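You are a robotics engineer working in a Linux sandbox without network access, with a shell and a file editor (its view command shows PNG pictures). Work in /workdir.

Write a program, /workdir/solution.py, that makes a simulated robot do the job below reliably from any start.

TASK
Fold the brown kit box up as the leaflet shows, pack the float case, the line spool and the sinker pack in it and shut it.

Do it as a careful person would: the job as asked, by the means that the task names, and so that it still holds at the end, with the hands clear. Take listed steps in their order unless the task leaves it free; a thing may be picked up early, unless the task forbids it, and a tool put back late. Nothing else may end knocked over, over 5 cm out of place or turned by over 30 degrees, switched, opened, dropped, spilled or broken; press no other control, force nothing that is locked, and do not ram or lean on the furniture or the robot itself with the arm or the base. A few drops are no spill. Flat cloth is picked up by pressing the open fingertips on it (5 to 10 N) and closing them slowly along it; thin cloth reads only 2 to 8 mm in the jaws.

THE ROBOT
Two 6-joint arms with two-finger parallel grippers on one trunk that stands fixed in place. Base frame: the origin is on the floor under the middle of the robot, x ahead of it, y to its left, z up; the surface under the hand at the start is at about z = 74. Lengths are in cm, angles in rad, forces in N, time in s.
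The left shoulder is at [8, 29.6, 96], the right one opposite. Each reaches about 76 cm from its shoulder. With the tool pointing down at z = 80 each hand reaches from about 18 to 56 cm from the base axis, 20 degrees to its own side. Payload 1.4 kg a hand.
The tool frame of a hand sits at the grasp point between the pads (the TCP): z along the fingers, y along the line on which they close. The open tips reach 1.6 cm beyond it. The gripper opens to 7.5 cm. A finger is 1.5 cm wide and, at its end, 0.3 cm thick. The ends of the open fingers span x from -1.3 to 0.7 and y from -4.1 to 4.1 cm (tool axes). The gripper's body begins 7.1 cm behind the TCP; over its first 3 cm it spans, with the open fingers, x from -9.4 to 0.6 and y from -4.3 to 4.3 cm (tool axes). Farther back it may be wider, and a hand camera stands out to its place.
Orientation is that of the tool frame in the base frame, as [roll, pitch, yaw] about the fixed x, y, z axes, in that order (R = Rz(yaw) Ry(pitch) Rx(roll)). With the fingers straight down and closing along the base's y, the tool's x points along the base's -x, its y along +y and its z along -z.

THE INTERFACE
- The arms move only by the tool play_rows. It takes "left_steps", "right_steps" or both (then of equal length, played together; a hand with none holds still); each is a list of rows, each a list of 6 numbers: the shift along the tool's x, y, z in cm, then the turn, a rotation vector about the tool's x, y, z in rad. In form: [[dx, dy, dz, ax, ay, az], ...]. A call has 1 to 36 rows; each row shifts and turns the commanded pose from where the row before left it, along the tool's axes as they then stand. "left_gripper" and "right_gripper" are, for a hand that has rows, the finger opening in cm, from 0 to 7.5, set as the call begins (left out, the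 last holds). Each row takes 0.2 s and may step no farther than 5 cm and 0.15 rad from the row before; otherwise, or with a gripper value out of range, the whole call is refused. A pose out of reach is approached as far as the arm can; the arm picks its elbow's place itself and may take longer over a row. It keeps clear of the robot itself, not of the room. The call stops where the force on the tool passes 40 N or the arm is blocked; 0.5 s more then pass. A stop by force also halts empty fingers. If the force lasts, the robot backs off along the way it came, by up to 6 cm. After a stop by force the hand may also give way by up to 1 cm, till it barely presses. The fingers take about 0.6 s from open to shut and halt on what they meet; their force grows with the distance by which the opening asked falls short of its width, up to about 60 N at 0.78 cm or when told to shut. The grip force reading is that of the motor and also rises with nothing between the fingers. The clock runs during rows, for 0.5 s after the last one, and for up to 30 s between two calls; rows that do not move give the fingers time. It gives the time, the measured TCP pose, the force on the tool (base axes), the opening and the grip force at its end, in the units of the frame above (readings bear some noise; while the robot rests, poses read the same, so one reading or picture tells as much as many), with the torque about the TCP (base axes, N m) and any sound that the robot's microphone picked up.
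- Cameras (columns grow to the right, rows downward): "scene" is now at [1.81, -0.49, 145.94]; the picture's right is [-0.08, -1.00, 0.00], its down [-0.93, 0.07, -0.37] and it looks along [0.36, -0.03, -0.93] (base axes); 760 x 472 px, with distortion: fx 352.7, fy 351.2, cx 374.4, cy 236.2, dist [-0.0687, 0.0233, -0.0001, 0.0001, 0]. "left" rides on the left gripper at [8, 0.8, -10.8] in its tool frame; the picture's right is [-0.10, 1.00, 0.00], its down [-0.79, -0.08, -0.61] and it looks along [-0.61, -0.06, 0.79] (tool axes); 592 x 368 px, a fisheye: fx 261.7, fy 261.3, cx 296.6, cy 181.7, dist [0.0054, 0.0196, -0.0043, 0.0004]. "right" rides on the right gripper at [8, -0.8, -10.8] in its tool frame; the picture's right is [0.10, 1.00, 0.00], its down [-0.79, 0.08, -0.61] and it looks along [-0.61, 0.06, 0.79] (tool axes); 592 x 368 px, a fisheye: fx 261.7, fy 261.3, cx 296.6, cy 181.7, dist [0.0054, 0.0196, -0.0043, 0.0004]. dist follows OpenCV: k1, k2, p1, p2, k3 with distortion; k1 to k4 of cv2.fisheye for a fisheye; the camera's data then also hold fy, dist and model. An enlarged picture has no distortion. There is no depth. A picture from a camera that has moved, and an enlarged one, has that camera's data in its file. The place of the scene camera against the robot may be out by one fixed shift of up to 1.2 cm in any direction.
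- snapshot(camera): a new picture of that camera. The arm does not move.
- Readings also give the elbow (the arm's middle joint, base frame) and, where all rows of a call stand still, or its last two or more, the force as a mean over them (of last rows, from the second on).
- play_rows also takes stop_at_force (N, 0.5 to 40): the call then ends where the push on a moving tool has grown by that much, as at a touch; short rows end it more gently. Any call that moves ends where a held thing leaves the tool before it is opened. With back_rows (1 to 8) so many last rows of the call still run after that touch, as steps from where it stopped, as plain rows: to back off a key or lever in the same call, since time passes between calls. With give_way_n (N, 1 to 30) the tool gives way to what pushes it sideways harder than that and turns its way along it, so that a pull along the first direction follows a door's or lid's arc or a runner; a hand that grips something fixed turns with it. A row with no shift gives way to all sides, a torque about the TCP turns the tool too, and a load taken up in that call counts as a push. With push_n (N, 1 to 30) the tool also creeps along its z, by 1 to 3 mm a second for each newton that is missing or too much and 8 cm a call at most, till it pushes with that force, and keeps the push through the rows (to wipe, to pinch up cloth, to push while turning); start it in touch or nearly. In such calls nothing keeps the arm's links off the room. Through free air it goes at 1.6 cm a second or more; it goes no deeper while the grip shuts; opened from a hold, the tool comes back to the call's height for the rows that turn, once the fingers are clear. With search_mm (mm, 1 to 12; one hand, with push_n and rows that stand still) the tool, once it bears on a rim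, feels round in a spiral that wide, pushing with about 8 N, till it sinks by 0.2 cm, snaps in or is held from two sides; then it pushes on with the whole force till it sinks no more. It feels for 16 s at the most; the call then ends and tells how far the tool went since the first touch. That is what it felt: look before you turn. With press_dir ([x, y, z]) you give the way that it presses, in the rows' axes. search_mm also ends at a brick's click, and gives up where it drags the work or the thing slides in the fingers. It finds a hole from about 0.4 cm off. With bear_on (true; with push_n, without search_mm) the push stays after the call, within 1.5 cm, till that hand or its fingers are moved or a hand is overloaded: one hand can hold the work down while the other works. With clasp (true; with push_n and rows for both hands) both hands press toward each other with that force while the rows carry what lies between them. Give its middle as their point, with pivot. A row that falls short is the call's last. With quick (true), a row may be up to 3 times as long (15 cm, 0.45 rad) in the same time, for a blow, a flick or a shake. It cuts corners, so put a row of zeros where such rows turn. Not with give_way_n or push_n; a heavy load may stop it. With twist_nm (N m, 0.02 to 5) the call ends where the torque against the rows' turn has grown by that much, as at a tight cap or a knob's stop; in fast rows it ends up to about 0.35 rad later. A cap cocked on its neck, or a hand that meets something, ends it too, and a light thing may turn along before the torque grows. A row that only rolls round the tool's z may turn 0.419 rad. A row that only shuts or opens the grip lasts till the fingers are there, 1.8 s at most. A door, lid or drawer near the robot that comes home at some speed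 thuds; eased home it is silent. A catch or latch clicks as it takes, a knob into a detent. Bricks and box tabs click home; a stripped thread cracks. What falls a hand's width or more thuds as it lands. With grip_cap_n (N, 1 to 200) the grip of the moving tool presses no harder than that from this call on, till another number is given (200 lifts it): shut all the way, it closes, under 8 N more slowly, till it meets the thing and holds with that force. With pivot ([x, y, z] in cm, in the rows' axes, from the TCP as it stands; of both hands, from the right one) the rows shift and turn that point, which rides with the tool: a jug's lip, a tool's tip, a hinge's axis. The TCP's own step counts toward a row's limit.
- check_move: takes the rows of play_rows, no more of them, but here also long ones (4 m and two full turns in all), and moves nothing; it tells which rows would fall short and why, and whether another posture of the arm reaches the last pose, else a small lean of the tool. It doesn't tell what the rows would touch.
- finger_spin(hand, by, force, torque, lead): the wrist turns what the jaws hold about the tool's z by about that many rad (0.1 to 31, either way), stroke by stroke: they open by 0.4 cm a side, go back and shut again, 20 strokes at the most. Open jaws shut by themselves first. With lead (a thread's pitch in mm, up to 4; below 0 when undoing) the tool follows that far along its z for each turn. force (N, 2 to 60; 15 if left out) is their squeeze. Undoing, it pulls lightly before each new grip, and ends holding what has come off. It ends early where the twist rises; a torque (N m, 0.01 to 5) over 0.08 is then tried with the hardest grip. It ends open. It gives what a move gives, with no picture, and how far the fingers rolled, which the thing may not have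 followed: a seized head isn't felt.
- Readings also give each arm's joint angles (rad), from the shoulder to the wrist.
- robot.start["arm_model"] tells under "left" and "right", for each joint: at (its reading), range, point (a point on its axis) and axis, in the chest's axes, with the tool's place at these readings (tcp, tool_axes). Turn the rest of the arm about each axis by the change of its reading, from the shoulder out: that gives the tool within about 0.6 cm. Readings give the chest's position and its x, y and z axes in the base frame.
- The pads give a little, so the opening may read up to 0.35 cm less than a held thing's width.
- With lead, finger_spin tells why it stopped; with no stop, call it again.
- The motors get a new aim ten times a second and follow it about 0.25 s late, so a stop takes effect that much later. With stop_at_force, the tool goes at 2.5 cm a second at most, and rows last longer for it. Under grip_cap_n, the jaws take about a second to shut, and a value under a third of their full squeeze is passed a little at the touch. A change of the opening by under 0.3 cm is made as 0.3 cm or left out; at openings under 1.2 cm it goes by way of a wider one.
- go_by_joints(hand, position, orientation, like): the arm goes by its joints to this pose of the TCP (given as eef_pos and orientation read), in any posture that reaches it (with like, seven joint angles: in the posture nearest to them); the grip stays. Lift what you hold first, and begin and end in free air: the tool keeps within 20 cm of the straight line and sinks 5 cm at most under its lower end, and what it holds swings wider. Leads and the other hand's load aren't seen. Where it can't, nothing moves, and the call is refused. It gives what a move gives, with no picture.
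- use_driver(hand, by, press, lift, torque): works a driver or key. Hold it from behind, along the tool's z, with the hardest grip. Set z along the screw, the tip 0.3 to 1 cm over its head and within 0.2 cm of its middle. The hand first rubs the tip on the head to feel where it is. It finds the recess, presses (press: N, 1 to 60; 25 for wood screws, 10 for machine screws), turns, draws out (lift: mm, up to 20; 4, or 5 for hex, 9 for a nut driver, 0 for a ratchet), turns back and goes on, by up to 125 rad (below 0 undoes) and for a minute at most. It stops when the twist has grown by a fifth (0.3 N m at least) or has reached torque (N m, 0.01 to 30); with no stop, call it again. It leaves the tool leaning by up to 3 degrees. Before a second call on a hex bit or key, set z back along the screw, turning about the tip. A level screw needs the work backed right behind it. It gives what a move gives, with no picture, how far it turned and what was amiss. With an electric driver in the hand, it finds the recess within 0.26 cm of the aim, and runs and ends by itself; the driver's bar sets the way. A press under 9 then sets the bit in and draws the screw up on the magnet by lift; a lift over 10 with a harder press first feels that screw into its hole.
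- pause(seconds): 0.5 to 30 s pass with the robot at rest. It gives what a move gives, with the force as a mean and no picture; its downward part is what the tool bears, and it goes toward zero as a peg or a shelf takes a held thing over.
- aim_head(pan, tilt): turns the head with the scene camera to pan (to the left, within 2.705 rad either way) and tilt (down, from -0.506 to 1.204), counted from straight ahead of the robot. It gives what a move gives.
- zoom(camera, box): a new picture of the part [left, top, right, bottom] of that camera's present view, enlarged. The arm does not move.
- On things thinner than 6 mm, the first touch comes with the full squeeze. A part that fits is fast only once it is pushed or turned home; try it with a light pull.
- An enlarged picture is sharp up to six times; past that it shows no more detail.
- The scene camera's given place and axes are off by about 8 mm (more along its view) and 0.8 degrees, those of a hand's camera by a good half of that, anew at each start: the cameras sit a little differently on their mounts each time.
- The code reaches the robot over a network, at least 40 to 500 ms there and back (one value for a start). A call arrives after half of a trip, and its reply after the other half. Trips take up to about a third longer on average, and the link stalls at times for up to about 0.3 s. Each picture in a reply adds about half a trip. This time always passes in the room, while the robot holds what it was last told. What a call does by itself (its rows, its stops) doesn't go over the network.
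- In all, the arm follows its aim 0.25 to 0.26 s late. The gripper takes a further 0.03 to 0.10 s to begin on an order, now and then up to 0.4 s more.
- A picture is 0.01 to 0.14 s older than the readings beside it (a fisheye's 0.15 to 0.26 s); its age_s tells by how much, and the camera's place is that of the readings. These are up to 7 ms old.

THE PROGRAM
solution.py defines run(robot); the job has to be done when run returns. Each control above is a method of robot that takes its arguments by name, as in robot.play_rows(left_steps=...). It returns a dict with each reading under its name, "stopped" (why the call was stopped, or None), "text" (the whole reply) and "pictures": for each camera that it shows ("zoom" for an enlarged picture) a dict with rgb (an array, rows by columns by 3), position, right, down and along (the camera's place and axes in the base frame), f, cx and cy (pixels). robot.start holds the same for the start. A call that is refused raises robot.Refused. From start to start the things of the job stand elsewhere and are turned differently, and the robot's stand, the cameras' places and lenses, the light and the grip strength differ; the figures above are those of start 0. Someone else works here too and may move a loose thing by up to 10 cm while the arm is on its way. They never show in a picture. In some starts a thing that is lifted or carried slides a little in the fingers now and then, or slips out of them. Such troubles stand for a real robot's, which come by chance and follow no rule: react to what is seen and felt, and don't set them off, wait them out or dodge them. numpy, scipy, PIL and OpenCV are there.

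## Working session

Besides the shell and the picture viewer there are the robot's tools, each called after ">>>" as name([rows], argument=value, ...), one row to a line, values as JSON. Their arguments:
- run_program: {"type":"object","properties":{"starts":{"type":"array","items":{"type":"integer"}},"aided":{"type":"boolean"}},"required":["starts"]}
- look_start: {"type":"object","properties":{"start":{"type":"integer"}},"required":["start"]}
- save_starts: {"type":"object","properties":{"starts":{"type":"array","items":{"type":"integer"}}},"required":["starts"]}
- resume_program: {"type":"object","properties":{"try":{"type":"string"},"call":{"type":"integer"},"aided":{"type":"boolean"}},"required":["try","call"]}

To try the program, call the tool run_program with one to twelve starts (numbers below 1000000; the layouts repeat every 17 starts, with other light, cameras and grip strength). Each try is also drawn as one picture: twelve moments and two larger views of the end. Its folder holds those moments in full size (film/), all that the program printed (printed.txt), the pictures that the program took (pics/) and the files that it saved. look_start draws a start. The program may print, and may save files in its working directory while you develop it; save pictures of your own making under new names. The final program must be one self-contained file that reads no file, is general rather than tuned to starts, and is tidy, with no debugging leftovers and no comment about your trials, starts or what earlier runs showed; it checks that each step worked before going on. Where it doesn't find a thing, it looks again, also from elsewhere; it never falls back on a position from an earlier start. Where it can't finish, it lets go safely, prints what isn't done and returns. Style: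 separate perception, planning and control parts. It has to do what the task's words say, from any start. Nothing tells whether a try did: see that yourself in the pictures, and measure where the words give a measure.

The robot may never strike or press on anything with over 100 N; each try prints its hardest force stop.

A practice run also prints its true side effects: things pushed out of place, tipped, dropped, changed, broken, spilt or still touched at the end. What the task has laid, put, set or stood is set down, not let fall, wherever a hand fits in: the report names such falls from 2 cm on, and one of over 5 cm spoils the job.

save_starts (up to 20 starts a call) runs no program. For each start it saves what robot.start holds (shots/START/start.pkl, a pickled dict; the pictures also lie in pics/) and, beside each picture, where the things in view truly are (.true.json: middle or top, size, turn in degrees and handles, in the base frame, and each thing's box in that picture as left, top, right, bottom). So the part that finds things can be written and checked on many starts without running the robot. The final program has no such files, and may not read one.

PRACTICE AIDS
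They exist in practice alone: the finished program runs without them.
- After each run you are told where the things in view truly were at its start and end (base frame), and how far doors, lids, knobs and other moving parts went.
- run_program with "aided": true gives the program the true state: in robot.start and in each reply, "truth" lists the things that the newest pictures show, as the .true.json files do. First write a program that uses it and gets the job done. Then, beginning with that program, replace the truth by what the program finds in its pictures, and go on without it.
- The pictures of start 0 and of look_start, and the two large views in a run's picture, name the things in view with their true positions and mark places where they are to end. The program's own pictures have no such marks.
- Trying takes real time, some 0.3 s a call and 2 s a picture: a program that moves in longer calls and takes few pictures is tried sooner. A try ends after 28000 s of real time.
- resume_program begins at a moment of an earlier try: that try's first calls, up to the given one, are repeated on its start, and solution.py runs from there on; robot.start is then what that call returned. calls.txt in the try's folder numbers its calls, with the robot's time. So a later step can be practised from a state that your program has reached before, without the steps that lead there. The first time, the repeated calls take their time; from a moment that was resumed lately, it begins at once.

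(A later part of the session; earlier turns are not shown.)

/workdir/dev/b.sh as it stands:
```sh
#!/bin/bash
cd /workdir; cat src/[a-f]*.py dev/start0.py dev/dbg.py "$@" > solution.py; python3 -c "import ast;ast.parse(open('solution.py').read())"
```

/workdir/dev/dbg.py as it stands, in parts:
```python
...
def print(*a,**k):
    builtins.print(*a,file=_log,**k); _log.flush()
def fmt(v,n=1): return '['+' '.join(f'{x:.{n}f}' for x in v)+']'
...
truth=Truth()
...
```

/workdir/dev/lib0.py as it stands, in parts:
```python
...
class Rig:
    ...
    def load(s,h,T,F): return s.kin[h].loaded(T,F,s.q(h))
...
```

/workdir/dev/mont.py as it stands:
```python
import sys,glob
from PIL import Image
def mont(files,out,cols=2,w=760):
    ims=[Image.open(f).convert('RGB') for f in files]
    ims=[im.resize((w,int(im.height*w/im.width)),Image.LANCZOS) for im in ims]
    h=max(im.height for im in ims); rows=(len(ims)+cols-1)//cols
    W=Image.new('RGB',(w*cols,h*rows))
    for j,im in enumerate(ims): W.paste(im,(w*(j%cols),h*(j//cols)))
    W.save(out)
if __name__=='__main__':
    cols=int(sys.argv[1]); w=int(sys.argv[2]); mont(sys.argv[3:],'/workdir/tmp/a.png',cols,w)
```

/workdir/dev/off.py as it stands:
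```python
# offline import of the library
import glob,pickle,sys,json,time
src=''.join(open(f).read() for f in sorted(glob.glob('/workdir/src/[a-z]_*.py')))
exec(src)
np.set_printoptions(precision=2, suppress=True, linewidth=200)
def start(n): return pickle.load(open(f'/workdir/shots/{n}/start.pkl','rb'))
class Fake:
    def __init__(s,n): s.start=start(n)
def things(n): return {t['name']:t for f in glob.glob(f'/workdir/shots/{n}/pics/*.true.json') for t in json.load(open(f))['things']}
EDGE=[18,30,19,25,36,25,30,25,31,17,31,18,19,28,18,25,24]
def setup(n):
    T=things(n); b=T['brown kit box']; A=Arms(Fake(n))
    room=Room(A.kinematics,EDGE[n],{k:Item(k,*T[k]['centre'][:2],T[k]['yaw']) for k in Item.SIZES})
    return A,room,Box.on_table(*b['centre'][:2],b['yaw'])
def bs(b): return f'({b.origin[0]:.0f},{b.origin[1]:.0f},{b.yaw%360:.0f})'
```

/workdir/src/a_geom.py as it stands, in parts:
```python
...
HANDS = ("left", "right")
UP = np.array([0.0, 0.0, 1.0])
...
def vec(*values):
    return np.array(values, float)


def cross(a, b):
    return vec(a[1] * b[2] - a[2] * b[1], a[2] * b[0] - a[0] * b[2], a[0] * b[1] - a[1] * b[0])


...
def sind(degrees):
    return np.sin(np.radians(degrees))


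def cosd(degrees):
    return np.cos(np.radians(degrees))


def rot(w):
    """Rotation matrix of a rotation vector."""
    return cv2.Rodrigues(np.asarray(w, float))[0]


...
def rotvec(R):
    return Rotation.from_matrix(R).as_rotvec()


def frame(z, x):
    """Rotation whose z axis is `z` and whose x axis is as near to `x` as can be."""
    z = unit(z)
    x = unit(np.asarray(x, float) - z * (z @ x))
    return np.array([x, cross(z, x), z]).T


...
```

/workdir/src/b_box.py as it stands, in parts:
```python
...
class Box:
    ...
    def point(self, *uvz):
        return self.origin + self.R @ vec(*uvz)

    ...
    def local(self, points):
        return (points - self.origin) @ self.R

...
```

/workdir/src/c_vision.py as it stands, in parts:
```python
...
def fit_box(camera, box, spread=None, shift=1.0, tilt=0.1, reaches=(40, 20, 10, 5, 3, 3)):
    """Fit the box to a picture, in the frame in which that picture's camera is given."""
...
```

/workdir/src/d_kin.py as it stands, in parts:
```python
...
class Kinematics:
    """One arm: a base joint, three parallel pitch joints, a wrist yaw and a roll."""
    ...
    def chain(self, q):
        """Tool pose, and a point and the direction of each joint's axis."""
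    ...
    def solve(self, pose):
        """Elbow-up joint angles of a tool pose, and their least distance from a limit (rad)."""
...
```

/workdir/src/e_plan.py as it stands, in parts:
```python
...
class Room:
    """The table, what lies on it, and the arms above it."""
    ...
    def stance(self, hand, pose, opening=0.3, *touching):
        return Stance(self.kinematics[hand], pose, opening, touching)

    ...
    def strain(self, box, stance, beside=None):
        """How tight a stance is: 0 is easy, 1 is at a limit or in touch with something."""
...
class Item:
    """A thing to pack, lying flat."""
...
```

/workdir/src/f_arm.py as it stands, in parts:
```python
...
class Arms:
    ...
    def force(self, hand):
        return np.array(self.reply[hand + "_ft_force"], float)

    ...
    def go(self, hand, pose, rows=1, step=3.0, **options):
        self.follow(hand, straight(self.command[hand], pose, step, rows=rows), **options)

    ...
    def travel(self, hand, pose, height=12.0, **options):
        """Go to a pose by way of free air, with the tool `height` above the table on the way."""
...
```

View /workdir/start0/pics/000_scene.png

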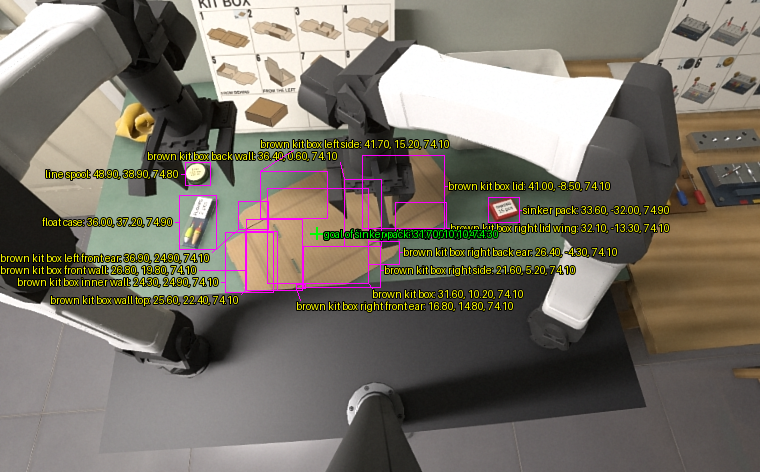

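```bash
cd /workdir; ls runs/002_start1/pics runs/003_start1/pics | head -50; cat dev/e1.py | head -40; python3 - <<'E'
import json,glob
for f in glob.glob('/workdir/shots/3/pics/*scene*.true.json'):
    d=json.load(open(f))
    for k,v in d.items():
        if k!='things': print(k,v)
    for t in d['things']: print(json.dumps(t)[:420])
E
```

```text
runs/002_start1/pics:
000_left.json
000_left.png
000_right.json
000_right.png
000_scene.json
000_scene.png
001_zoom.json
001_zoom.png
002_zoom.json
002_zoom.png
003_zoom.json
003_zoom.png
004_zoom.json
004_zoom.png
005_zoom.json
005_zoom.png
006_zoom.json
006_zoom.png
007_zoom.json
007_zoom.png
008_zoom.json
008_zoom.png
009_zoom.json
009_zoom.png
010_zoom.json
010_zoom.png
011_zoom.json
011_zoom.png

runs/003_start1/pics:
000_left.json
000_left.png
000_right.json
000_right.png
000_scene.json
000_scene.png
017_zoom.json
017_zoom.png
019_zoom.json
019_zoom.png
022_zoom.json
022_zoom.png
026_zoom.json
026_zoom.png
def run(robot):
    r=robot.start
    h='right'
    p,R=pose_of(r,h)
    print('start',p)
    def show(tag,r):
        q,Q=pose_of(r,h)
        print(tag,r['clock'],'cmd',p,'meas',q,'err',q-p,'rot',np.degrees(logR(Q@R.T)),'F',r[h+'_ft_force'],r['stopped'],list(r['pictures']))
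    for i in range(3):
        r=robot.play_rows(right_steps=[[0]*6]); show('zero',r)
    print(r['text'])
    def go(p1,R1,**k):
        nonlocal p,R
        p1=np.array(p1,float)
        t=time.time()
        r=robot.play_rows(right_steps=rows_to(p,R,p1,R1),**k); p,R=p1,R1; show('go %.1f'%(time.time()-t),r); return r
    D=frame([0,0,-1],[-1,0,0])
    go([40,-10,95],D)
    for i in range(3):
        r=robot.play_rows(right_steps=[[0]*6]); show('zero',r)
    go([40,-10,90],D)
    go([40,-10,95],D)
    go([45,-10,95],D)
    go([40,-10,95],D)
    def zoom():
        c=robot.start['pictures']['scene']
        q=p-R[:,2]*7-c['position']
        u=c['cx']+c['f']*(q@c['right'])/(q@c['along']); v=c['cy']+c['f']*(q@c['down'])/(q@c['along'])
        robot.zoom(camera='scene',box=[int(u-130),int(v-90),int(u+130),int(v+90)])
    view=unit([0.55,0,-0.83])
    go([40,10,105],frame([0,1,0],[0,0,-1])) 
    go([40,10,105],frame([0,1,0],view)); zoom()
    go([40,10,105],frame([0,1,0],view),right_gripper=0); zoom()
    go([40,10,105],frame([0,1,0],np.cross([0,1,0],view))); zoom()
    go([40,10,105],frame([0,1,0],view)); 
    r=go([40,10,105],frame([0,1,0],-np.cross([0,1,0],view)),right_gripper=7.5); zoom()
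    print(r['text'])
    print(robot.check_move(right_steps=[[0,0,60,0,0,0]]))
time_s 0.0
{"name": "brown kit box", "centre": [42.4, -0.3, 74.1], "size": [17.3, 16.3, 0.3], "yaw": 169.0, "tilt": 0, "foot_top_z": [74.0, 74.3], "box": [350, 245, 445, 335]}
{"name": "float case", "centre": [44.1, 27.2, 74.9], "size": [12.5, 4.2, 1.8], "yaw": 6.0, "tilt": 0, "foot_top_z": [74.0, 75.8], "box": [262, 242, 289, 293]}
{"name": "brown kit box inside", "top": [42.4, -0.4, 74.3], "size": [14.6, 12.6], "yaw": 169.0}
{"name": "line spool", "centre": [57.7, 24.4, 74.8], "size": [5.4, 5.4, 1.7], "yaw": -103.0, "tilt": 0, "foot_top_z": [74.0, 75.7], "box": [289, 209, 313, 231]}
{"name": "sinker pack", "centre": [47.7, -41.4, 74.9], "size": [5.8, 4.4, 1.8], "yaw": -96.0, "tilt": 0, "foot_top_z": [74.0, 75.8], "box": [575, 268, 605, 291]}
{"name": "brown kit box right back ear", "centre": [29.3, -8.5, 74.1], "handles": [[29.3, -10.7, 74.1]], "moves": "turns", "axis": [-0.98, 0.2, 0.0], "pivot": [29.8, -5.7, 74.1], "now": 0.0, "shut_open": [90.0, 0.0], "box": [420, 335, 455, 363]}
{"name": "brown kit box back wall", "centre": [40.3, -10.8, 74.1], "moves": "turns", "axis": [-0.98, 0.2, 0.0], "pivot": [40.8, -8.3, 74.1], "now": -0.0, "shut_open": [90.0, 0.0], "box": [428, 263, 468, 342]}
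{"name": "brown kit box right lid wing", "centre": [28.2, -19.1, 74.1], "handles": [[26.5, -19.9, 74.1]], "moves": "turns", "axis": [0.2, 0.98, 0.0], "pivot": [30.2, -19.2, 74.1], "now": 0.0, "shut_open": [90.0, 0.0], "box": [456, 340, 529, 380]}
{"name": "brown kit box right side", "centre": [31.4, 2.0, 74.1], "moves": "turns", "axis": [0.2, 0.98, 0.0], "pivot": [33.9, 1.5, 74.1], "now": 0.0, "shut_open": [90.0, 0.0], "box": [343, 313, 426, 358]}
{"name": "brown kit box lid", "centre": [38.2, -20.8, 74.1], "moves": "turns", "axis": [-0.98, 0.2, 0.0], "pivot": [39.8, -13.3, 74.1], "now": 0.0, "shut_open": [90.0, 0.0], "box": [453, 270, 538, 363]}
{"name": "brown kit box left back ear", "centre": [51.3, -13.0, 74.1], "handles": [[49.8, -14.9, 74.1]], "moves": "turns", "axis": [-0.98, 0.2, 0.0], "pivot": [51.9, -10.2, 74.1], "now": 0.0, "shut_open": [90.0, 0.0], "box": [444, 253, 470, 269]}
{"name": "brown kit box left lid wing", "centre": [48.1, -23.1, 74.1], "handles": [[49.4, -24.6, 74.1]], "moves": "turns", "axis": [-0.2, -0.98, 0.0], "pivot": [46.3, -22.4, 74.1], "now": 0.0, "shut_open": [90.0, 0.0], "box": [471, 267, 534, 288]}
{"name": "brown kit box lid flap", "centre": [36.3, -30.3, 74.1], "handles": [[36.0, -31.7, 74.1]], "moves": "turns", "axis": [-0.98, 0.2, 0.0], "pivot": [36.7, -28.3, 74.1], "now": 0.0, "shut_open": [90.0, 0.0], "box": [532, 290, 557, 360]}
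{"name": "brown kit box left side", "centre": [53.4, -2.5, 74.1], "moves": "turns", "axis": [-0.2, -0.98, 0.0], "pivot": [50.9, -2.0, 74.1], "now": 0.0, "shut_open": [90.0, 0.0], "box": [376, 229, 446, 263]}
{"name": "brown kit box right front ear", "centre": [33.6, 12.5, 74.1], "handles": [[34.4, 14.6, 74.1]], "moves": "turns", "axis": [0.98, -0.2, 0.0], "pivot": [32.9, 9.6, 74.1], "now": -0.0, "shut_open": [90.0, 0.0], "box": [317, 306, 351, 334]}
{"name": "brown kit box front wall", "centre": [44.5, 10.2, 74.1], "moves": "turns", "axis": [0.98, -0.2, 0.0], "pivot": [44.0, 7.7, 74.1], "now": -0.0, "shut_open": [90.0, 0.0], "box": [326, 240, 375, 313]}
```

```bash
cd /workdir; python3 dev/mont.py 4 380 runs/002_start1/pics/00[1-9]_zoom.png runs/002_start1/pics/01[01]_zoom.png; python3 - <<'E'
import json,glob
d=json.load(open(glob.glob('/workdir/shots/3/pics/*scene*.true.json')[0]))
for t in d['things'][15:]: print(json.dumps(t)[:420])
E
```

```text
{"name": "brown kit box front wall", "centre": [44.5, 10.2, 74.1], "moves": "turns", "axis": [0.98, -0.2, 0.0], "pivot": [44.0, 7.7, 74.1], "now": -0.0, "shut_open": [90.0, 0.0], "box": [326, 240, 375, 313]}
```

View /workdir/tmp/a.png

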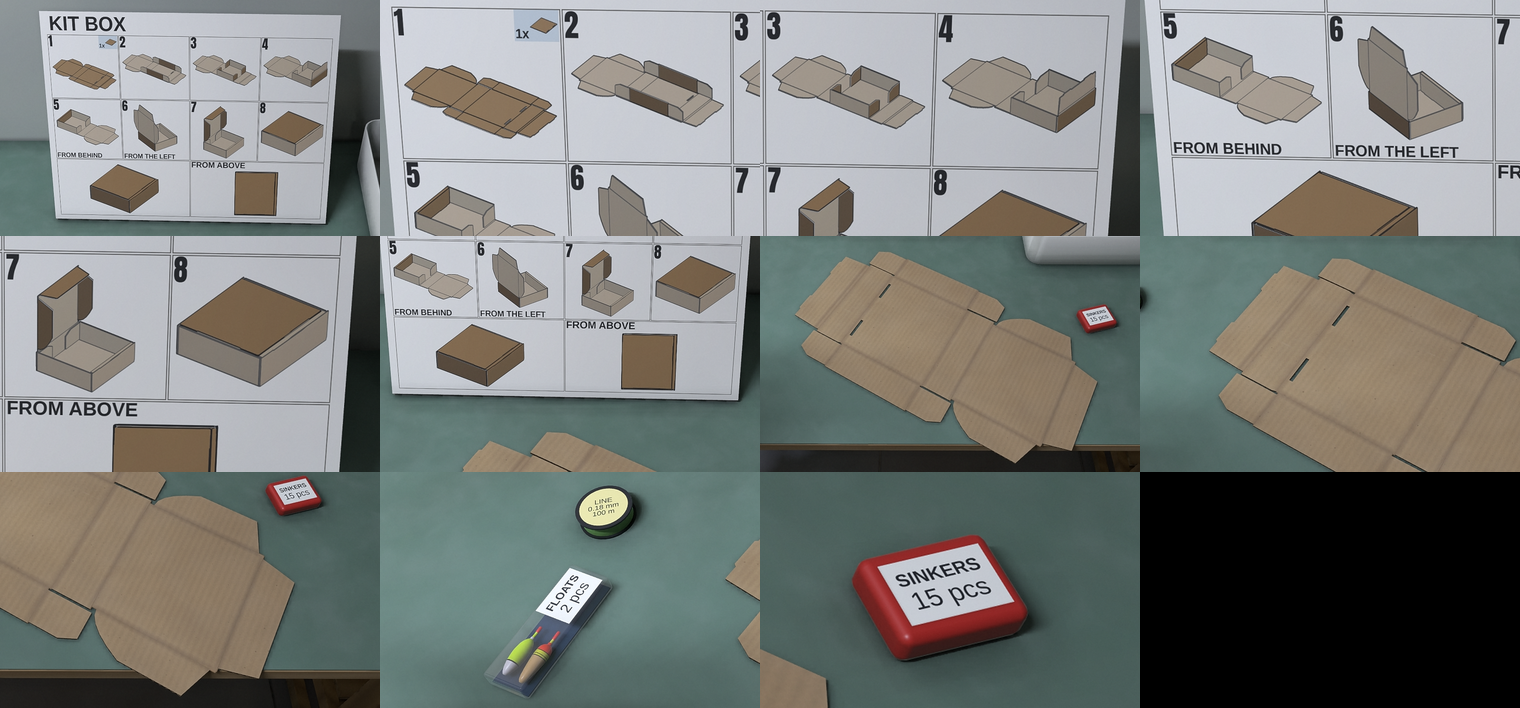

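```bash
cd /workdir; cat > dev/x4.py <<'E'
def park(arms, hand):
    s = 1 if hand == "left" else -1
    pose = vec(24, 42 * s, 100), frame(vec(0, 0, -1), vec(-1, 0, 0))
    if np.linalg.norm(arms.command[hand][0] - pose[0]) > 2:
        arms.travel(hand, pose, 20)
def job(A):
    A.robot.quiet=True
    for h in HANDS: park(A,h)
    box=truth.box; data=[]; rng=np.random.default_rng(1)
    c=A.robot.snapshot(camera='scene')['pictures']['scene']; b,n=fit_box(c,box,shift=2,reaches=(10,5,3,3))
    data.append(('scene',None,c['position'],b.origin,b.R,n))
    room=Room(A.kinematics,25,{'x':Item('line spool',100,100,0)})
    for h in HANDS:
        k=0
        while k<16:
            ahead,left=rng.uniform(-50,45,2); roll=rng.uniform(0,360)
            R=frame(-vec(np.tan(np.radians(ahead)), np.tan(np.radians(left)), 1), vec(cosd(roll), sind(roll), 0))
            p=box.point(rng.uniform(-10,10),rng.uniform(-12,22),rng.uniform(7,14))
            st=room.stance(h,(p,R),7.5)
            if room.strain(box,st)>0.3 or st.room<0.25: continue
            cam=p+R@vec(8,0,-10.8); al=R@vec(-.61,0,.79)
            if al[2]>-0.45: continue
            hit=box.local(cam+al*(74-cam[2])/al[2])
            if abs(hit[0])>12 or not -15<hit[1]<28: continue
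            k+=1
            try: A.travel(h,(p,R),18)
            except Stopped as e: print(e); continue
            r=A.robot.snapshot(camera=h); c=r['pictures'][h]
            b,n=fit_box(c,box,reaches=(40,20,10,5,3,3))
            print(h,k,fmt(b.origin-box.origin),fmt(np.degrees(rotvec(b.R@box.R.T))),n)
            data.append((h,np.array(A.reply[h+'_joint angles']),A.pose(h),b.origin,b.R,n))
        park(A,h)
    pickle.dump((A.robot.start['arm_model'],A.robot.start['chest axes'],A.robot.start['chest position'],truth.box.origin,truth.box.R,data),open('cal.pkl','wb'))
E
dev/b.sh dev/x4.py
```

```text
(no output)
```

>>> run_program(starts=[3,7,13], aided=true)

```text
start 3: the program ran to its end; ended at 152 s after 68 calls; force stops 0; side effects: none; picture: runs/025_start3/film.png
truly, at the start (base frame, cm): brown kit box middle [42.4, -0.3, 74.1], turned 169.0 degrees; float case middle [44.1, 27.2, 74.9], turned 6.0 degrees; brown kit box inside top [42.4, -0.4, 74.3], turned 169.0 degrees; line spool middle [57.7, 24.4, 74.8], turned -103.0 degrees; sinker pack middle [47.7, -41.4, 74.9], turned -96.0 degrees; brown kit box right back ear middle [29.3, -8.5, 74.1], turned to 0.0 degrees (shut 90.0, open 0.0); brown kit box back wall middle [40.3, -10.8, 74.1], turned to -0.0 degrees (shut 90.0, open 0.0); brown kit box right lid wing middle [28.2, -19.1, 74.1], turned to 0.0 degrees (shut 90.0, open 0.0); brown kit box right side middle [31.4, 2.0, 74.1], turned to 0.0 degrees (shut 90.0, open 0.0); brown kit box lid middle [38.2, -20.8, 74.1], turned to 0.0 degrees (shut 90.0, open 0.0); brown kit box left back ear middle [51.3, -13.0, 74.1], turned to 0.0 degrees (shut 90.0, open 0.0); brown kit box left lid wing middle [48.1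, -23.1, 74.1], turned to 0.0 degrees (shut 90.0, open 0.0); brown kit box lid flap middle [36.3, -30.3, 74.1], turned to 0.0 degrees (shut 90.0, open 0.0); brown kit box left side middle [53.4, -2.5, 74.1], turned to 0.0 degrees (shut 90.0, open 0.0); brown kit box right front ear middle [33.6, 12.5, 74.1], turned to -0.0 degrees (shut 90.0, open 0.0); brown kit box front wall middle [44.5, 10.2, 74.1], turned to -0.0 degrees (shut 90.0, open 0.0)
truly, at the end (base frame, cm): brown kit box middle [42.4, -0.3, 74.1], turned 169.0 degrees; float case middle [44.1, 27.2, 74.9], turned 6.0 degrees; brown kit box inside top [42.4, -0.4, 74.3], turned 169.0 degrees; line spool middle [57.7, 24.4, 74.8], turned -103.0 degrees; sinker pack middle [47.7, -41.4, 74.9], turned -96.0 degrees; brown kit box lid flap middle [36.3, -30.3, 74.1], turned to 0.0 degrees (shut 90.0, open 0.0); brown kit box right lid wing middle [28.2, -19.1, 74.1], turned to 0.0 degrees (shut 90.0, open 0.0); brown kit box lid middle [38.2, -20.8, 74.1], turned to 0.0 degrees (shut 90.0, open 0.0); brown kit box right front ear middle [33.6, 12.5, 74.1], turned to -0.0 degrees (shut 90.0, open 0.0); brown kit box left lid wing middle [48.1, -23.1, 74.1], turned to 0.0 degrees (shut 90.0, open 0.0); brown kit box inner wall middle [45.7, 15.9, 74.1], turned to -0.0 degrees (shut 90.0, open 0.0); brown kit box right back ear middle [29.3, -8.5, 74.1], turned to 0.0 degrees (shut 90.0, open 0.0); brown kit box wall top middle [45.1, 13.1, 74.1], turned to -0.0 degrees (shut 90.0, open 0.0); brown kit box back wall middle [40.3, -10.8, 74.1], turned to -0.0 degrees (shut 90.0, open 0.0)
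truly, parts that move: brown kit box right back ear turns from 90 (shut) to 0 (open) degrees: 0 at the start, 0 to 0 on the way, 0 at the end; brown kit box back wall turns from 90 (shut) to 0 (open) degrees: -0 at the start, -0 to -0 on the way, -0 at the end; brown kit box right lid wing turns from 90 (shut) to 0 (open) degrees: 0 at the start, 0 to 0 on the way, 0 at the end; brown kit box right side turns from 90 (shut) to 0 (open) degrees: 0 at the start, 0 to 0 on the way, 0 at the end; brown kit box lid turns from 90 (shut) to 0 (open) degrees: 0 at the start, 0 to 0 on the way, 0 at the end; brown kit box left back ear turns from 90 (shut) to 0 (open) degrees: 0 at the start, 0 to 0 on the way, 0 at the end; brown kit box left lid wing turns from 90 (shut) to 0 (open) degrees: 0 at the start, 0 to 0 on the way, 0 at the end; brown kit box lid flap turns from 90 (shut) to 0 (open) degrees: 0 at the start, 0 to 0 on the way, 0 at the end

start 7: the program ran to its end; ended at 174 s after 69 calls; force stops 0; side effects: none; picture: runs/025_start7/film.png
truly, at the start (base frame, cm): brown kit box middle [44.1, 4.5, 74.1], turned -166.0 degrees; float case middle [43.7, 31.5, 74.9], turned -9.0 degrees; brown kit box inside top [44.1, 4.3, 74.3], turned -166.0 degrees; line spool middle [58.1, 31.3, 74.8], turned -105.0 degrees; sinker pack middle [47.6, -36.5, 74.9], turned -89.0 degrees; brown kit box right back ear middle [35.9, -8.7, 74.1], turned to 0.0 degrees (shut 90.0, open 0.0); brown kit box right side middle [33.2, 1.7, 74.1], turned to -0.0 degrees (shut 90.0, open 0.0); brown kit box right lid wing middle [39.5, -18.6, 74.1], turned to 0.0 degrees (shut 90.0, open 0.0); brown kit box back wall middle [46.7, -5.9, 74.1], turned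 to -0.0 degrees (shut 90.0, open 0.0); brown kit box lid middle [49.3, -15.8, 74.1], turned to 0.0 degrees (shut 90.0, open 0.0); brown kit box right front ear middle [30.5, 12.1, 74.1], turned to -0.0 degrees (shut 90.0, open 0.0); brown kit box front wall middle [41.4, 14.9, 74.1], turned to -0.0 degrees (shut 90.0, open 0.0); brown kit box left back ear middle [57.6, -3.1, 74.1], turned to 0.0 degrees (shut 90.0, open 0.0); brown kit box lid flap middle [51.7, -25.2, 74.1], turned to 0.0 degrees (shut 90.0, open 0.0); brown kit box wall top middle [40.7, 17.7, 74.1], turned to -0.0 degrees (shut 90.0, open 0.0); brown kit box left side middle [54.9, 7.3, 74.1], turned to -0.0 degrees (shut 90.0, open 0.0)
truly, at the end (base frame, cm): brown kit box middle [44.1, 4.5, 74.1], turned -166.0 degrees; float case middle [43.7, 31.5, 74.9], turned -9.0 degrees; brown kit box inside top [44.1, 4.3, 74.3], turned -166.0 degrees; line spool middle [58.1, 31.3, 74.8], turned -105.0 degrees; sinker pack middle [47.6, -36.5, 74.9], turned -89.0 degrees; brown kit box inner wall middle [40.0, 20.4, 74.1], turned to -0.0 degrees (shut 90.0, open 0.0); brown kit box right lid wing middle [39.5, -18.6, 74.1], turned to 0.0 degrees (shut 90.0, open 0.0); brown kit box wall top middle [40.7, 17.7, 74.1], turned to -0.0 degrees (shut 90.0, open 0.0); brown kit box right front ear middle [30.5, 12.1, 74.1], turned to -0.0 degrees (shut 90.0, open 0.0); brown kit box lid flap middle [51.7, -25.2, 74.1], turned to 0.0 degrees (shut 90.0, open 0.0); brown kit box front wall middle [41.4, 14.9, 74.1], turned to -0.0 degrees (shut 90.0, open 0.0); brown kit box right back ear middle [35.9, -8.7, 74.1], turned to 0.0 degrees (shut 90.0, open 0.0); brown kit box lid middle [49.3, -15.8, 74.1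], turned to 0.0 degrees (shut 90.0, open 0.0)
truly, parts that move: brown kit box right back ear turns from 90 (shut) to 0 (open) degrees: 0 at the start, 0 to 0 on the way, 0 at the end; brown kit box right side turns from 90 (shut) to 0 (open) degrees: -0 at the start, -0 to -0 on the way, -0 at the end; brown kit box right lid wing turns from 90 (shut) to 0 (open) degrees: 0 at the start, 0 to 0 on the way, 0 at the end; brown kit box back wall turns from 90 (shut) to 0 (open) degrees: -0 at the start, -0 to -0 on the way, -0 at the end; brown kit box lid turns from 90 (shut) to 0 (open) degrees: 0 at the start, 0 to 0 on the way, 0 at the end; brown kit box right front ear turns from 90 (shut) to 0 (open) degrees: -0 at the start, -0 to -0 on the way, -0 at the end; brown kit box front wall turns from 90 (shut) to 0 (open) degrees: -0 at the start, -0 to -0 on the way, -0 at the end; brown kit box left back ear turns from 90 (shut) to 0 (open) degrees: 0 at the start, 0 to 0 on the way, 0 at the end

start 13: the program ran to its end; ended at 177 s after 69 calls; force stops 0; side effects: none; picture: runs/025_start13/film.png
truly, at the start (base frame, cm): brown kit box middle [45.9, 1.1, 74.1], turned 159.0 degrees; float case middle [41.4, 36.8, 74.9], turned -12.0 degrees; brown kit box inside top [45.8, 0.9, 74.3], turned 159.0 degrees; line spool middle [54.8, 35.1, 74.8], turned -105.0 degrees; sinker pack middle [47.2, -31.4, 74.9], turned -85.0 degrees; brown kit box lid flap middle [35.0, -27.6, 74.1], turned to 0.0 degrees (shut 90.0, open 0.0); brown kit box right front ear middle [39.2, 15.1, 74.1], turned to -0.0 degrees (shut 90.0, open 0.0); brown kit box right side middle [35.4, 5.1, 74.1], turned to 0.0 degrees (shut 90.0, open 0.0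); brown kit box inner wall middle [51.7, 16.5, 74.1], turned to -0.0 degrees (shut 90.0, open 0.0); brown kit box wall top middle [50.7, 13.8, 74.1], turned to -0.0 degrees (shut 90.0, open 0.0); brown kit box front wall middle [49.7, 11.1, 74.1], turned to -0.0 degrees (shut 90.0, open 0.0); brown kit box lid middle [38.4, -18.5, 74.1], turned to 0.0 degrees (shut 90.0, open 0.0); brown kit box right lid wing middle [28.8, -15.1, 74.1], turned to 0.0 degrees (shut 90.0, open 0.0); brown kit box left lid wing middle [47.8, -22.4, 74.1], turned to 0.0 degrees (shut 90.0, open 0.0); brown kit box right back ear middle [31.6, -4.9, 74.1], turned to 0.0 degrees (shut 90.0, open 0.0); yellow core pin middle [46.0, -70.9, 75.5], turned -90.0 degrees
truly, at the end (base frame, cm): brown kit box middle [45.9, 1.1, 74.1], turned 159.0 degrees; float case middle [41.4, 36.8, 74.9], turned -12.0 degrees; brown kit box inside top [45.8, 0.9, 74.3], turned 159.0 degrees; line spool middle [54.8, 35.1, 74.8], turned -105.0 degrees; sinker pack middle [47.2, -31.4, 74.9], turned -85.0 degrees; brown kit box lid flap middle [35.0, -27.6, 74.1], turned to 0.0 degrees (shut 90.0, open 0.0); brown kit box right lid wing middle [28.8, -15.1, 74.1], turned to 0.0 degrees (shut 90.0, open 0.0); brown kit box lid middle [38.4, -18.5, 74.1], turned to 0.0 degrees (shut 90.0, open 0.0); brown kit box left lid wing middle [47.8, -22.4, 74.1], turned to 0.0 degrees (shut 90.0, open 0.0); brown kit box right front ear middle [39.2, 15.1, 74.1], turned to -0.0 degrees (shut 90.0, open 0.0); yellow core pin middle [46.0, -70.9, 75.5], turned -90.0 degrees
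truly, parts that move: brown kit box lid flap turns from 90 (shut) to 0 (open) degrees: 0 at the start, 0 to 0 on the way, 0 at the end; brown kit box right front ear turns from 90 (shut) to 0 (open) degrees: -0 at the start, -0 to -0 on the way, -0 at the end; brown kit box right side turns from 90 (shut) to 0 (open) degrees: 0 at the start, 0 to 0 on the way, 0 at the end; brown kit box inner wall turns from 90 (shut) to 0 (open) degrees: -0 at the start, -0 to -0 on the way, -0 at the end; brown kit box wall top turns from 90 (shut) to 0 (open) degrees: -0 at the start, -0 to -0 on the way, -0 at the end; brown kit box front wall turns from 90 (shut) to 0 (open) degrees: -0 at the start, -0 to -0 on the way, -0 at the end; brown kit box lid turns from 90 (shut) to 0 (open) degrees: 0 at the start, 0 to 0 on the way, 0 at the end; brown kit box right lid wing turns from 90 (shut) to 0 (open) degrees: 0 at the start, 0 to 0 on the way, 0 at the end
```

```bash
cd /workdir; cat > dev/t13.py <<'E'
exec(open('/workdir/dev/off.py').read())
for n in (3,7,13):
    model,ax,cp,O,RB,data=pickle.load(open(f'/workdir/runs/025_start{n}/cal.pkl','rb'))
    st={'arm_model':model,'chest axes':ax,'chest position':cp}
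    print(n,'scene',data[0][3]-O,np.degrees(rotvec(data[0][4]@RB.T)))
    for h in HANDS:
        K=Kinematics(st,h); D=[d for d in data if d[0]==h and d[5]>60]
        def res(x,D,sig):
            out=[]
            for _,q,(p,R),o,Rb,_n in D:
                q=q[K.JOINTS]
                (p0,R0),pts,axs=K.chain(q)
                g=np.cross(axs,(p0-12*R0[:,2])-pts)@(-UP)/K.STIFFNESS*10
                p1,R1=K.pose(q+x[:6]+g*x[12]*(np.arange(6)<3)+g*x[13]*(np.arange(6)>2))
                Dr=R1@R0.T; pt=p+p1-p0; Rt=Dr@R
                ol=R.T@(o-p); Rl=R.T@Rb     # box in the tool frame
                c=vec(8,0,-10.8); M=rot(x[9:12]); ol=c+M@(ol-c)+x[6:9]; Rl=M@Rl
                ob=pt+Rt@ol; Rw=Rt@Rl
                at=RB.T@(p-O); at[2]=0
                out.append(np.r_[ob+Rw@at-O-RB@at, np.degrees(rotvec(Rw@RB.T))])
            return np.array(out)
        for name,sig in (('none',np.r_[[1e-6]*14]),('roll',np.r_[[1e-6]*5,.06,[1e-6]*8]),('joints',np.r_[[.02]*3,[.06]*3,[1e-6]*8]),('j+mount',np.r_[[.02]*3,[.06]*3,[.3]*3,[.006]*3,1e-6,1e-6]),('j+m+sag',np.r_[[.02]*3,[.06]*3,[.3]*3,[.006]*3,1,1])):
            r=least_squares(lambda x:np.r_[(res(x,D,sig)/np.r_[[.15]*3,[.5]*3]).ravel(),x/sig],np.zeros(14),x_scale=sig,loss='soft_l1')
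            e=res(r.x,D,sig)
            print(' ',h[0],len(D),name.ljust(8),'rms',np.sqrt((e**2).mean(0)),*( ['dq',np.degrees(r.x[:6]).round(1),r.x[6:9],np.degrees(r.x[9:12]).round(1),r.x[12:]] if name[0]=='j' and len(name)>6 else []))
E
python3 dev/t13.py
```

```text
3 scene [-0.44 -0.41  0.76] [-0.22 -0.08 -0.63]
  l 16 none     rms [0.45 0.29 0.66 1.92 0.91 1.16]
  l 16 roll     rms [0.41 0.22 0.68 1.19 0.51 0.46]
  l 16 joints   rms [0.32 0.25 0.12 0.36 0.48 0.29]
  l 16 j+mount  rms [0.15 0.1  0.12 0.27 0.35 0.27] dq [-0.   0.7 -0.6  0.6  1.  -1.8] [-0.35 -0.23  0.43] [ 0.1 -0.2  0.1] [0. 0.]
  l 16 j+m+sag  rms [0.15 0.1  0.12 0.28 0.34 0.28] dq [-0.   0.5 -0.7  0.6  1.  -1.8] [-0.33 -0.24  0.46] [ 0.1 -0.2  0.1] [0.05 0.03]
  r 15 none     rms [0.42 0.57 0.35 1.8  1.66 3.93]
  r 15 roll     rms [0.41 0.37 0.44 0.47 0.84 0.49]
  r 15 joints   rms [0.46 0.31 0.31 0.58 0.61 0.37]
  r 15 j+mount  rms [0.22 0.18 0.13 0.25 0.41 0.28] dq [-0.6  0.8 -0.6  0.6 -0.4 -4.9] [0.04 0.54 0.05] [ 0.1 -0.7 -0.1] [0. 0.]
  r 15 j+m+sag  rms [0.13 0.18 0.12 0.23 0.3  0.34] dq [-0.6  0.3 -1.   1.1 -0.4 -4.8] [0.1  0.51 0.21] [ 0.1 -0.3 -0.1] [0.09 0.16]
7 scene [-0.41 -0.05  1.6 ] [-0.64  0.    0.88]
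  l 16 none     rms [0.37 0.37 0.32 0.51 2.48 1.82]
  l 16 roll     rms [0.31 0.49 0.33 0.75 2.26 0.52]
  l 16 joints   rms [0.28 0.33 0.27 0.19 0.43 0.23]
  l 16 j+mount  rms [0.08 0.13 0.13 0.13 0.36 0.21] dq [ 0.9 -0.2  1.2 -2.8  1.2 -1.6] [ 0.48 -0.27 -0.01] [ 0.1 -0.2  0.1] [ 0. -0.]
  l 16 j+m+sag  rms [0.05 0.1  0.12 0.2  0.36 0.2 ] dq [ 0.9 -0.9  0.9 -2.8  1.2 -1.6] [ 0.45 -0.25  0.01] [ 0.1 -0.3  0.1] [ 0.23 -0.05]
  r 16 none     rms [0.29 0.45 0.28 1.28 1.17 4.09]
  r 16 roll     rms [0.29 0.63 0.26 0.38 1.06 0.54]
  r 16 joints   rms [0.28 0.37 0.17 0.19 0.35 0.24]
  r 16 j+mount  rms [0.11 0.09 0.12 0.23 0.45 0.24] dq [-0.1 -0.5  1.4 -1.5  0.5  4.2] [-0.22 -0.17 -0.53] [ 0.1 -0.2  0.1] [0. 0.]
  r 16 j+m+sag  rms [0.1  0.09 0.12 0.24 0.34 0.23] dq [-0.1 -1.2  1.3 -1.6  0.6  4.2] [-0.23 -0.18 -0.49] [ 0.1 -0.1  0.1] [0.2  0.01]
13 scene [ 2.19 -0.25  1.56] [ 0.04 -1.06  0.26]
  l 16 none     rms [0.41 1.03 0.43 0.79 1.28 0.83]
  l 16 roll     rms [0.38 1.06 0.42 0.95 1.21 0.36]
  l 16 joints   rms [0.3  0.28 0.21 0.43 0.38 0.32]
  l 16 j+mount  rms [0.1  0.1  0.09 0.21 0.17 0.18] dq [-0.6  1.  -0.8  1.4 -0.1  0.5] [ 0.6  -0.26 -0.15] [ 0.  -0.5  0.1] [0. 0.]
  l 16 j+m+sag  rms [0.1  0.1  0.09 0.18 0.14 0.2 ] dq [-0.6  0.7 -1.   1.5 -0.1  0.5] [ 0.61 -0.27 -0.11] [ 0.  -0.4  0.1] [0.07 0.06]
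  r 16 none     rms [0.46 1.   1.21 2.78 2.1  2.21]
  r 16 roll     rms [0.38 0.83 1.21 1.96 2.34 0.39]
  r 16 joints   rms [0.31 0.42 0.31 0.24 0.35 0.33]
  r 16 j+mount  rms [0.27 0.23 0.18 0.24 0.41 0.31] dq [-1.1  1.9 -2.2  3.1 -0.3 -3.6] [-0.34  0.05  0.78] [ 0.2 -0.  -0. ] [-0.  0.]
  r 16 j+m+sag  rms [0.19 0.23 0.16 0.3  0.34 0.36] dq [-1.1  1.8 -2.4  3.6 -0.3 -3.6] [-0.27  0.03  0.94] [ 0.2  0.3 -0. ] [-0.03  0.16]
```

```bash
cd /workdir; cat > dev/x5.py <<'E'
def job(A):
    A.robot.quiet=True
    box=truth.box; data=[]; rng=np.random.default_rng(1)
    room=Room(A.kinematics,25,{'x':Item('line spool',100,100,0)})
    def park(h):
        s = 1 if h == "left" else -1
        A.travel(h,(vec(24, 42 * s, 100), frame(vec(0, 0, -1), vec(-1, 0, 0))),20)
    for h in HANDS: park(h)
    for h in HANDS:
        K=A.kinematics[h]; k=0
        while k<10:
            ahead,left=rng.uniform(-50,45,2); roll=rng.uniform(0,360)
            R=frame(-vec(np.tan(np.radians(ahead)), np.tan(np.radians(left)), 1), vec(cosd(roll), sind(roll), 0))
            p=box.point(rng.uniform(-10,10),rng.uniform(-12,22),rng.uniform(9,14))
            st=room.stance(h,(p,R),7.5)
            if room.strain(box,st)>0.3 or st.room<0.3: continue
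            k+=1
            try:
                A.travel(h,(p,R),18); q=st.joints; last=0*q
                for step in (0.06,-0.06,0.01,0.01,0.06,-0.02,0):
                    d=step*(rng.choice([-1,1],6) if step==0.06 else sg)
                    if step==0.06: sg=np.sign(d)
                    q=q+d; T=K.pose(q); A.go(h,T,rows=2)
                    data.append((h,step,q,sg*np.sign(step),K.solve(A.pose(h))[0],np.array(A.reply[h+'_joint angles'])[K.JOINTS],A.force(h)))
            except Stopped as e: print(e); continue
        park(h)
    pickle.dump((A.robot.start['arm_model'],A.robot.start['chest axes'],A.robot.start['chest position'],data),open('lag.pkl','wb'))
E
dev/b.sh dev/x5.py
```

```text
(no output)
```

>>> run_program(starts=[3,13], aided=true)

```text
start 3: the program ran to its end; ended at 240 s after 164 calls; force stops 0; side effects: none; picture: runs/026_start3/film.png
truly, at the start (base frame, cm): brown kit box middle [42.4, -0.3, 74.1], turned 169.0 degrees; float case middle [44.1, 27.2, 74.9], turned 6.0 degrees; brown kit box inside top [42.4, -0.4, 74.3], turned 169.0 degrees; line spool middle [57.7, 24.4, 74.8], turned -103.0 degrees; sinker pack middle [47.7, -41.4, 74.9], turned -96.0 degrees; brown kit box right back ear middle [29.3, -8.5, 74.1], turned to 0.0 degrees (shut 90.0, open 0.0); brown kit box back wall middle [40.3, -10.8, 74.1], turned to -0.0 degrees (shut 90.0, open 0.0); brown kit box right lid wing middle [28.2, -19.1, 74.1], turned to 0.0 degrees (shut 90.0, open 0.0); brown kit box right side middle [31.4, 2.0, 74.1], turned to 0.0 degrees (shut 90.0, open 0.0); brown kit box lid middle [38.2, -20.8, 74.1], turned to 0.0 degrees (shut 90.0, open 0.0); brown kit box left back ear middle [51.3, -13.0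, 74.1], turned to 0.0 degrees (shut 90.0, open 0.0); brown kit box left lid wing middle [48.1, -23.1, 74.1], turned to 0.0 degrees (shut 90.0, open 0.0); brown kit box lid flap middle [36.3, -30.3, 74.1], turned to 0.0 degrees (shut 90.0, open 0.0); brown kit box left side middle [53.4, -2.5, 74.1], turned to 0.0 degrees (shut 90.0, open 0.0); brown kit box right front ear middle [33.6, 12.5, 74.1], turned to -0.0 degrees (shut 90.0, open 0.0); brown kit box front wall middle [44.5, 10.2, 74.1], turned to -0.0 degrees (shut 90.0, open 0.0)
truly, at the end (base frame, cm): brown kit box middle [42.4, -0.3, 74.1], turned 169.0 degrees; float case middle [44.1, 27.2, 74.9], turned 6.0 degrees; brown kit box inside top [42.4, -0.4, 74.3], turned 169.0 degrees; line spool middle [57.7, 24.4, 74.8], turned -103.0 degrees; sinker pack middle [47.7, -41.4, 74.9], turned -96.0 degrees; brown kit box lid flap middle [36.3, -30.3, 74.1], turned to 0.0 degrees (shut 90.0, open 0.0); brown kit box right lid wing middle [28.2, -19.1, 74.1], turned to 0.0 degrees (shut 90.0, open 0.0); brown kit box lid middle [38.2, -20.8, 74.1], turned to 0.0 degrees (shut 90.0, open 0.0); brown kit box left lid wing middle [48.1, -23.1, 74.1], turned to 0.0 degrees (shut 90.0, open 0.0); brown kit box right front ear middle [33.6, 12.5, 74.1], turned to -0.0 degrees (shut 90.0, open 0.0); brown kit box right back ear middle [29.3, -8.5, 74.1], turned to 0.0 degrees (shut 90.0, open 0.0); brown kit box inner wall middle [45.7, 15.9, 74.1], turned to -0.0 degrees (shut 90.0, open 0.0); brown kit box back wall middle [40.3, -10.8, 74.1], turned to -0.0 degrees (shut 90.0, open 0.0); brown kit box wall top middle [45.1, 13.1, 74.1], turned to -0.0 degrees (shut 90.0, open 0.0)
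truly, parts that move: brown kit box right back ear turns from 90 (shut) to 0 (open) degrees: 0 at the start, 0 to 0 on the way, 0 at the end; brown kit box back wall turns from 90 (shut) to 0 (open) degrees: -0 at the start, -0 to -0 on the way, -0 at the end; brown kit box right lid wing turns from 90 (shut) to 0 (open) degrees: 0 at the start, 0 to 0 on the way, 0 at the end; brown kit box right side turns from 90 (shut) to 0 (open) degrees: 0 at the start, 0 to 0 on the way, 0 at the end; brown kit box lid turns from 90 (shut) to 0 (open) degrees: 0 at the start, 0 to 0 on the way, 0 at the end; brown kit box left back ear turns from 90 (shut) to 0 (open) degrees: 0 at the start, 0 to 0 on the way, 0 at the end; brown kit box left lid wing turns from 90 (shut) to 0 (open) degrees: 0 at the start, 0 to 0 on the way, 0 at the end; brown kit box lid flap turns from 90 (shut) to 0 (open) degrees: 0 at the start, 0 to 0 on the way, 0 at the end

start 13: the program ran to its end; ended at 281 s after 164 calls; force stops 0; side effects: none; picture: runs/026_start13/film.png
truly, at the start (base frame, cm): brown kit box middle [45.9, 1.1, 74.1], turned 159.0 degrees; float case middle [41.4, 36.8, 74.9], turned -12.0 degrees; brown kit box inside top [45.8, 0.9, 74.3], turned 159.0 degrees; line spool middle [54.8, 35.1, 74.8], turned -105.0 degrees; sinker pack middle [47.2, -31.4, 74.9], turned -85.0 degrees; brown kit box lid flap middle [35.0, -27.6, 74.1], turned to 0.0 degrees (shut 90.0, open 0.0); brown kit box right front ear middle [39.2, 15.1, 74.1], turned to -0.0 degrees (shut 90.0, open 0.0); brown kit box right side middle [35.4, 5.1, 74.1], turned to 0.0 degrees (shut 90.0, open 0.0); brown kit box inner wall middle [51.7, 16.5, 74.1], turned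 to -0.0 degrees (shut 90.0, open 0.0); brown kit box wall top middle [50.7, 13.8, 74.1], turned to -0.0 degrees (shut 90.0, open 0.0); brown kit box front wall middle [49.7, 11.1, 74.1], turned to -0.0 degrees (shut 90.0, open 0.0); brown kit box lid middle [38.4, -18.5, 74.1], turned to 0.0 degrees (shut 90.0, open 0.0); brown kit box right lid wing middle [28.8, -15.1, 74.1], turned to 0.0 degrees (shut 90.0, open 0.0); brown kit box left lid wing middle [47.8, -22.4, 74.1], turned to 0.0 degrees (shut 90.0, open 0.0); brown kit box right back ear middle [31.6, -4.9, 74.1], turned to 0.0 degrees (shut 90.0, open 0.0); yellow core pin middle [46.0, -70.9, 75.5], turned -90.0 degrees
truly, at the end (base frame, cm): brown kit box middle [45.9, 1.1, 74.1], turned 159.0 degrees; float case middle [41.4, 36.8, 74.9], turned -12.0 degrees; brown kit box inside top [45.8, 0.9, 74.3], turned 159.0 degrees; line spool middle [54.8, 35.1, 74.8], turned -105.0 degrees; sinker pack middle [47.2, -31.4, 74.9], turned -85.0 degrees; brown kit box lid flap middle [35.0, -27.6, 74.1], turned to 0.0 degrees (shut 90.0, open 0.0); brown kit box right lid wing middle [28.8, -15.1, 74.1], turned to 0.0 degrees (shut 90.0, open 0.0); brown kit box lid middle [38.4, -18.5, 74.1], turned to 0.0 degrees (shut 90.0, open 0.0); brown kit box left lid wing middle [47.8, -22.4, 74.1], turned to 0.0 degrees (shut 90.0, open 0.0); brown kit box right front ear middle [39.2, 15.1, 74.1], turned to -0.0 degrees (shut 90.0, open 0.0); yellow core pin middle [46.0, -70.9, 75.5], turned -90.0 degrees; brown kit box back wall middle [42.1, -8.9, 74.1], turned to -0.0 degrees (shut 90.0, open 0.0)
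truly, parts that move: brown kit box lid flap turns from 90 (shut) to 0 (open) degrees: 0 at the start, 0 to 0 on the way, 0 at the end; brown kit box right front ear turns from 90 (shut) to 0 (open) degrees: -0 at the start, -0 to -0 on the way, -0 at the end; brown kit box right side turns from 90 (shut) to 0 (open) degrees: 0 at the start, 0 to 0 on the way, 0 at the end; brown kit box inner wall turns from 90 (shut) to 0 (open) degrees: -0 at the start, -0 to -0 on the way, -0 at the end; brown kit box wall top turns from 90 (shut) to 0 (open) degrees: -0 at the start, -0 to -0 on the way, -0 at the end; brown kit box front wall turns from 90 (shut) to 0 (open) degrees: -0 at the start, -0 to -0 on the way, -0 at the end; brown kit box lid turns from 90 (shut) to 0 (open) degrees: 0 at the start, 0 to 0 on the way, 0 at the end; brown kit box right lid wing turns from 90 (shut) to 0 (open) degrees: 0 at the start, 0 to 0 on the way, 0 at the end
```

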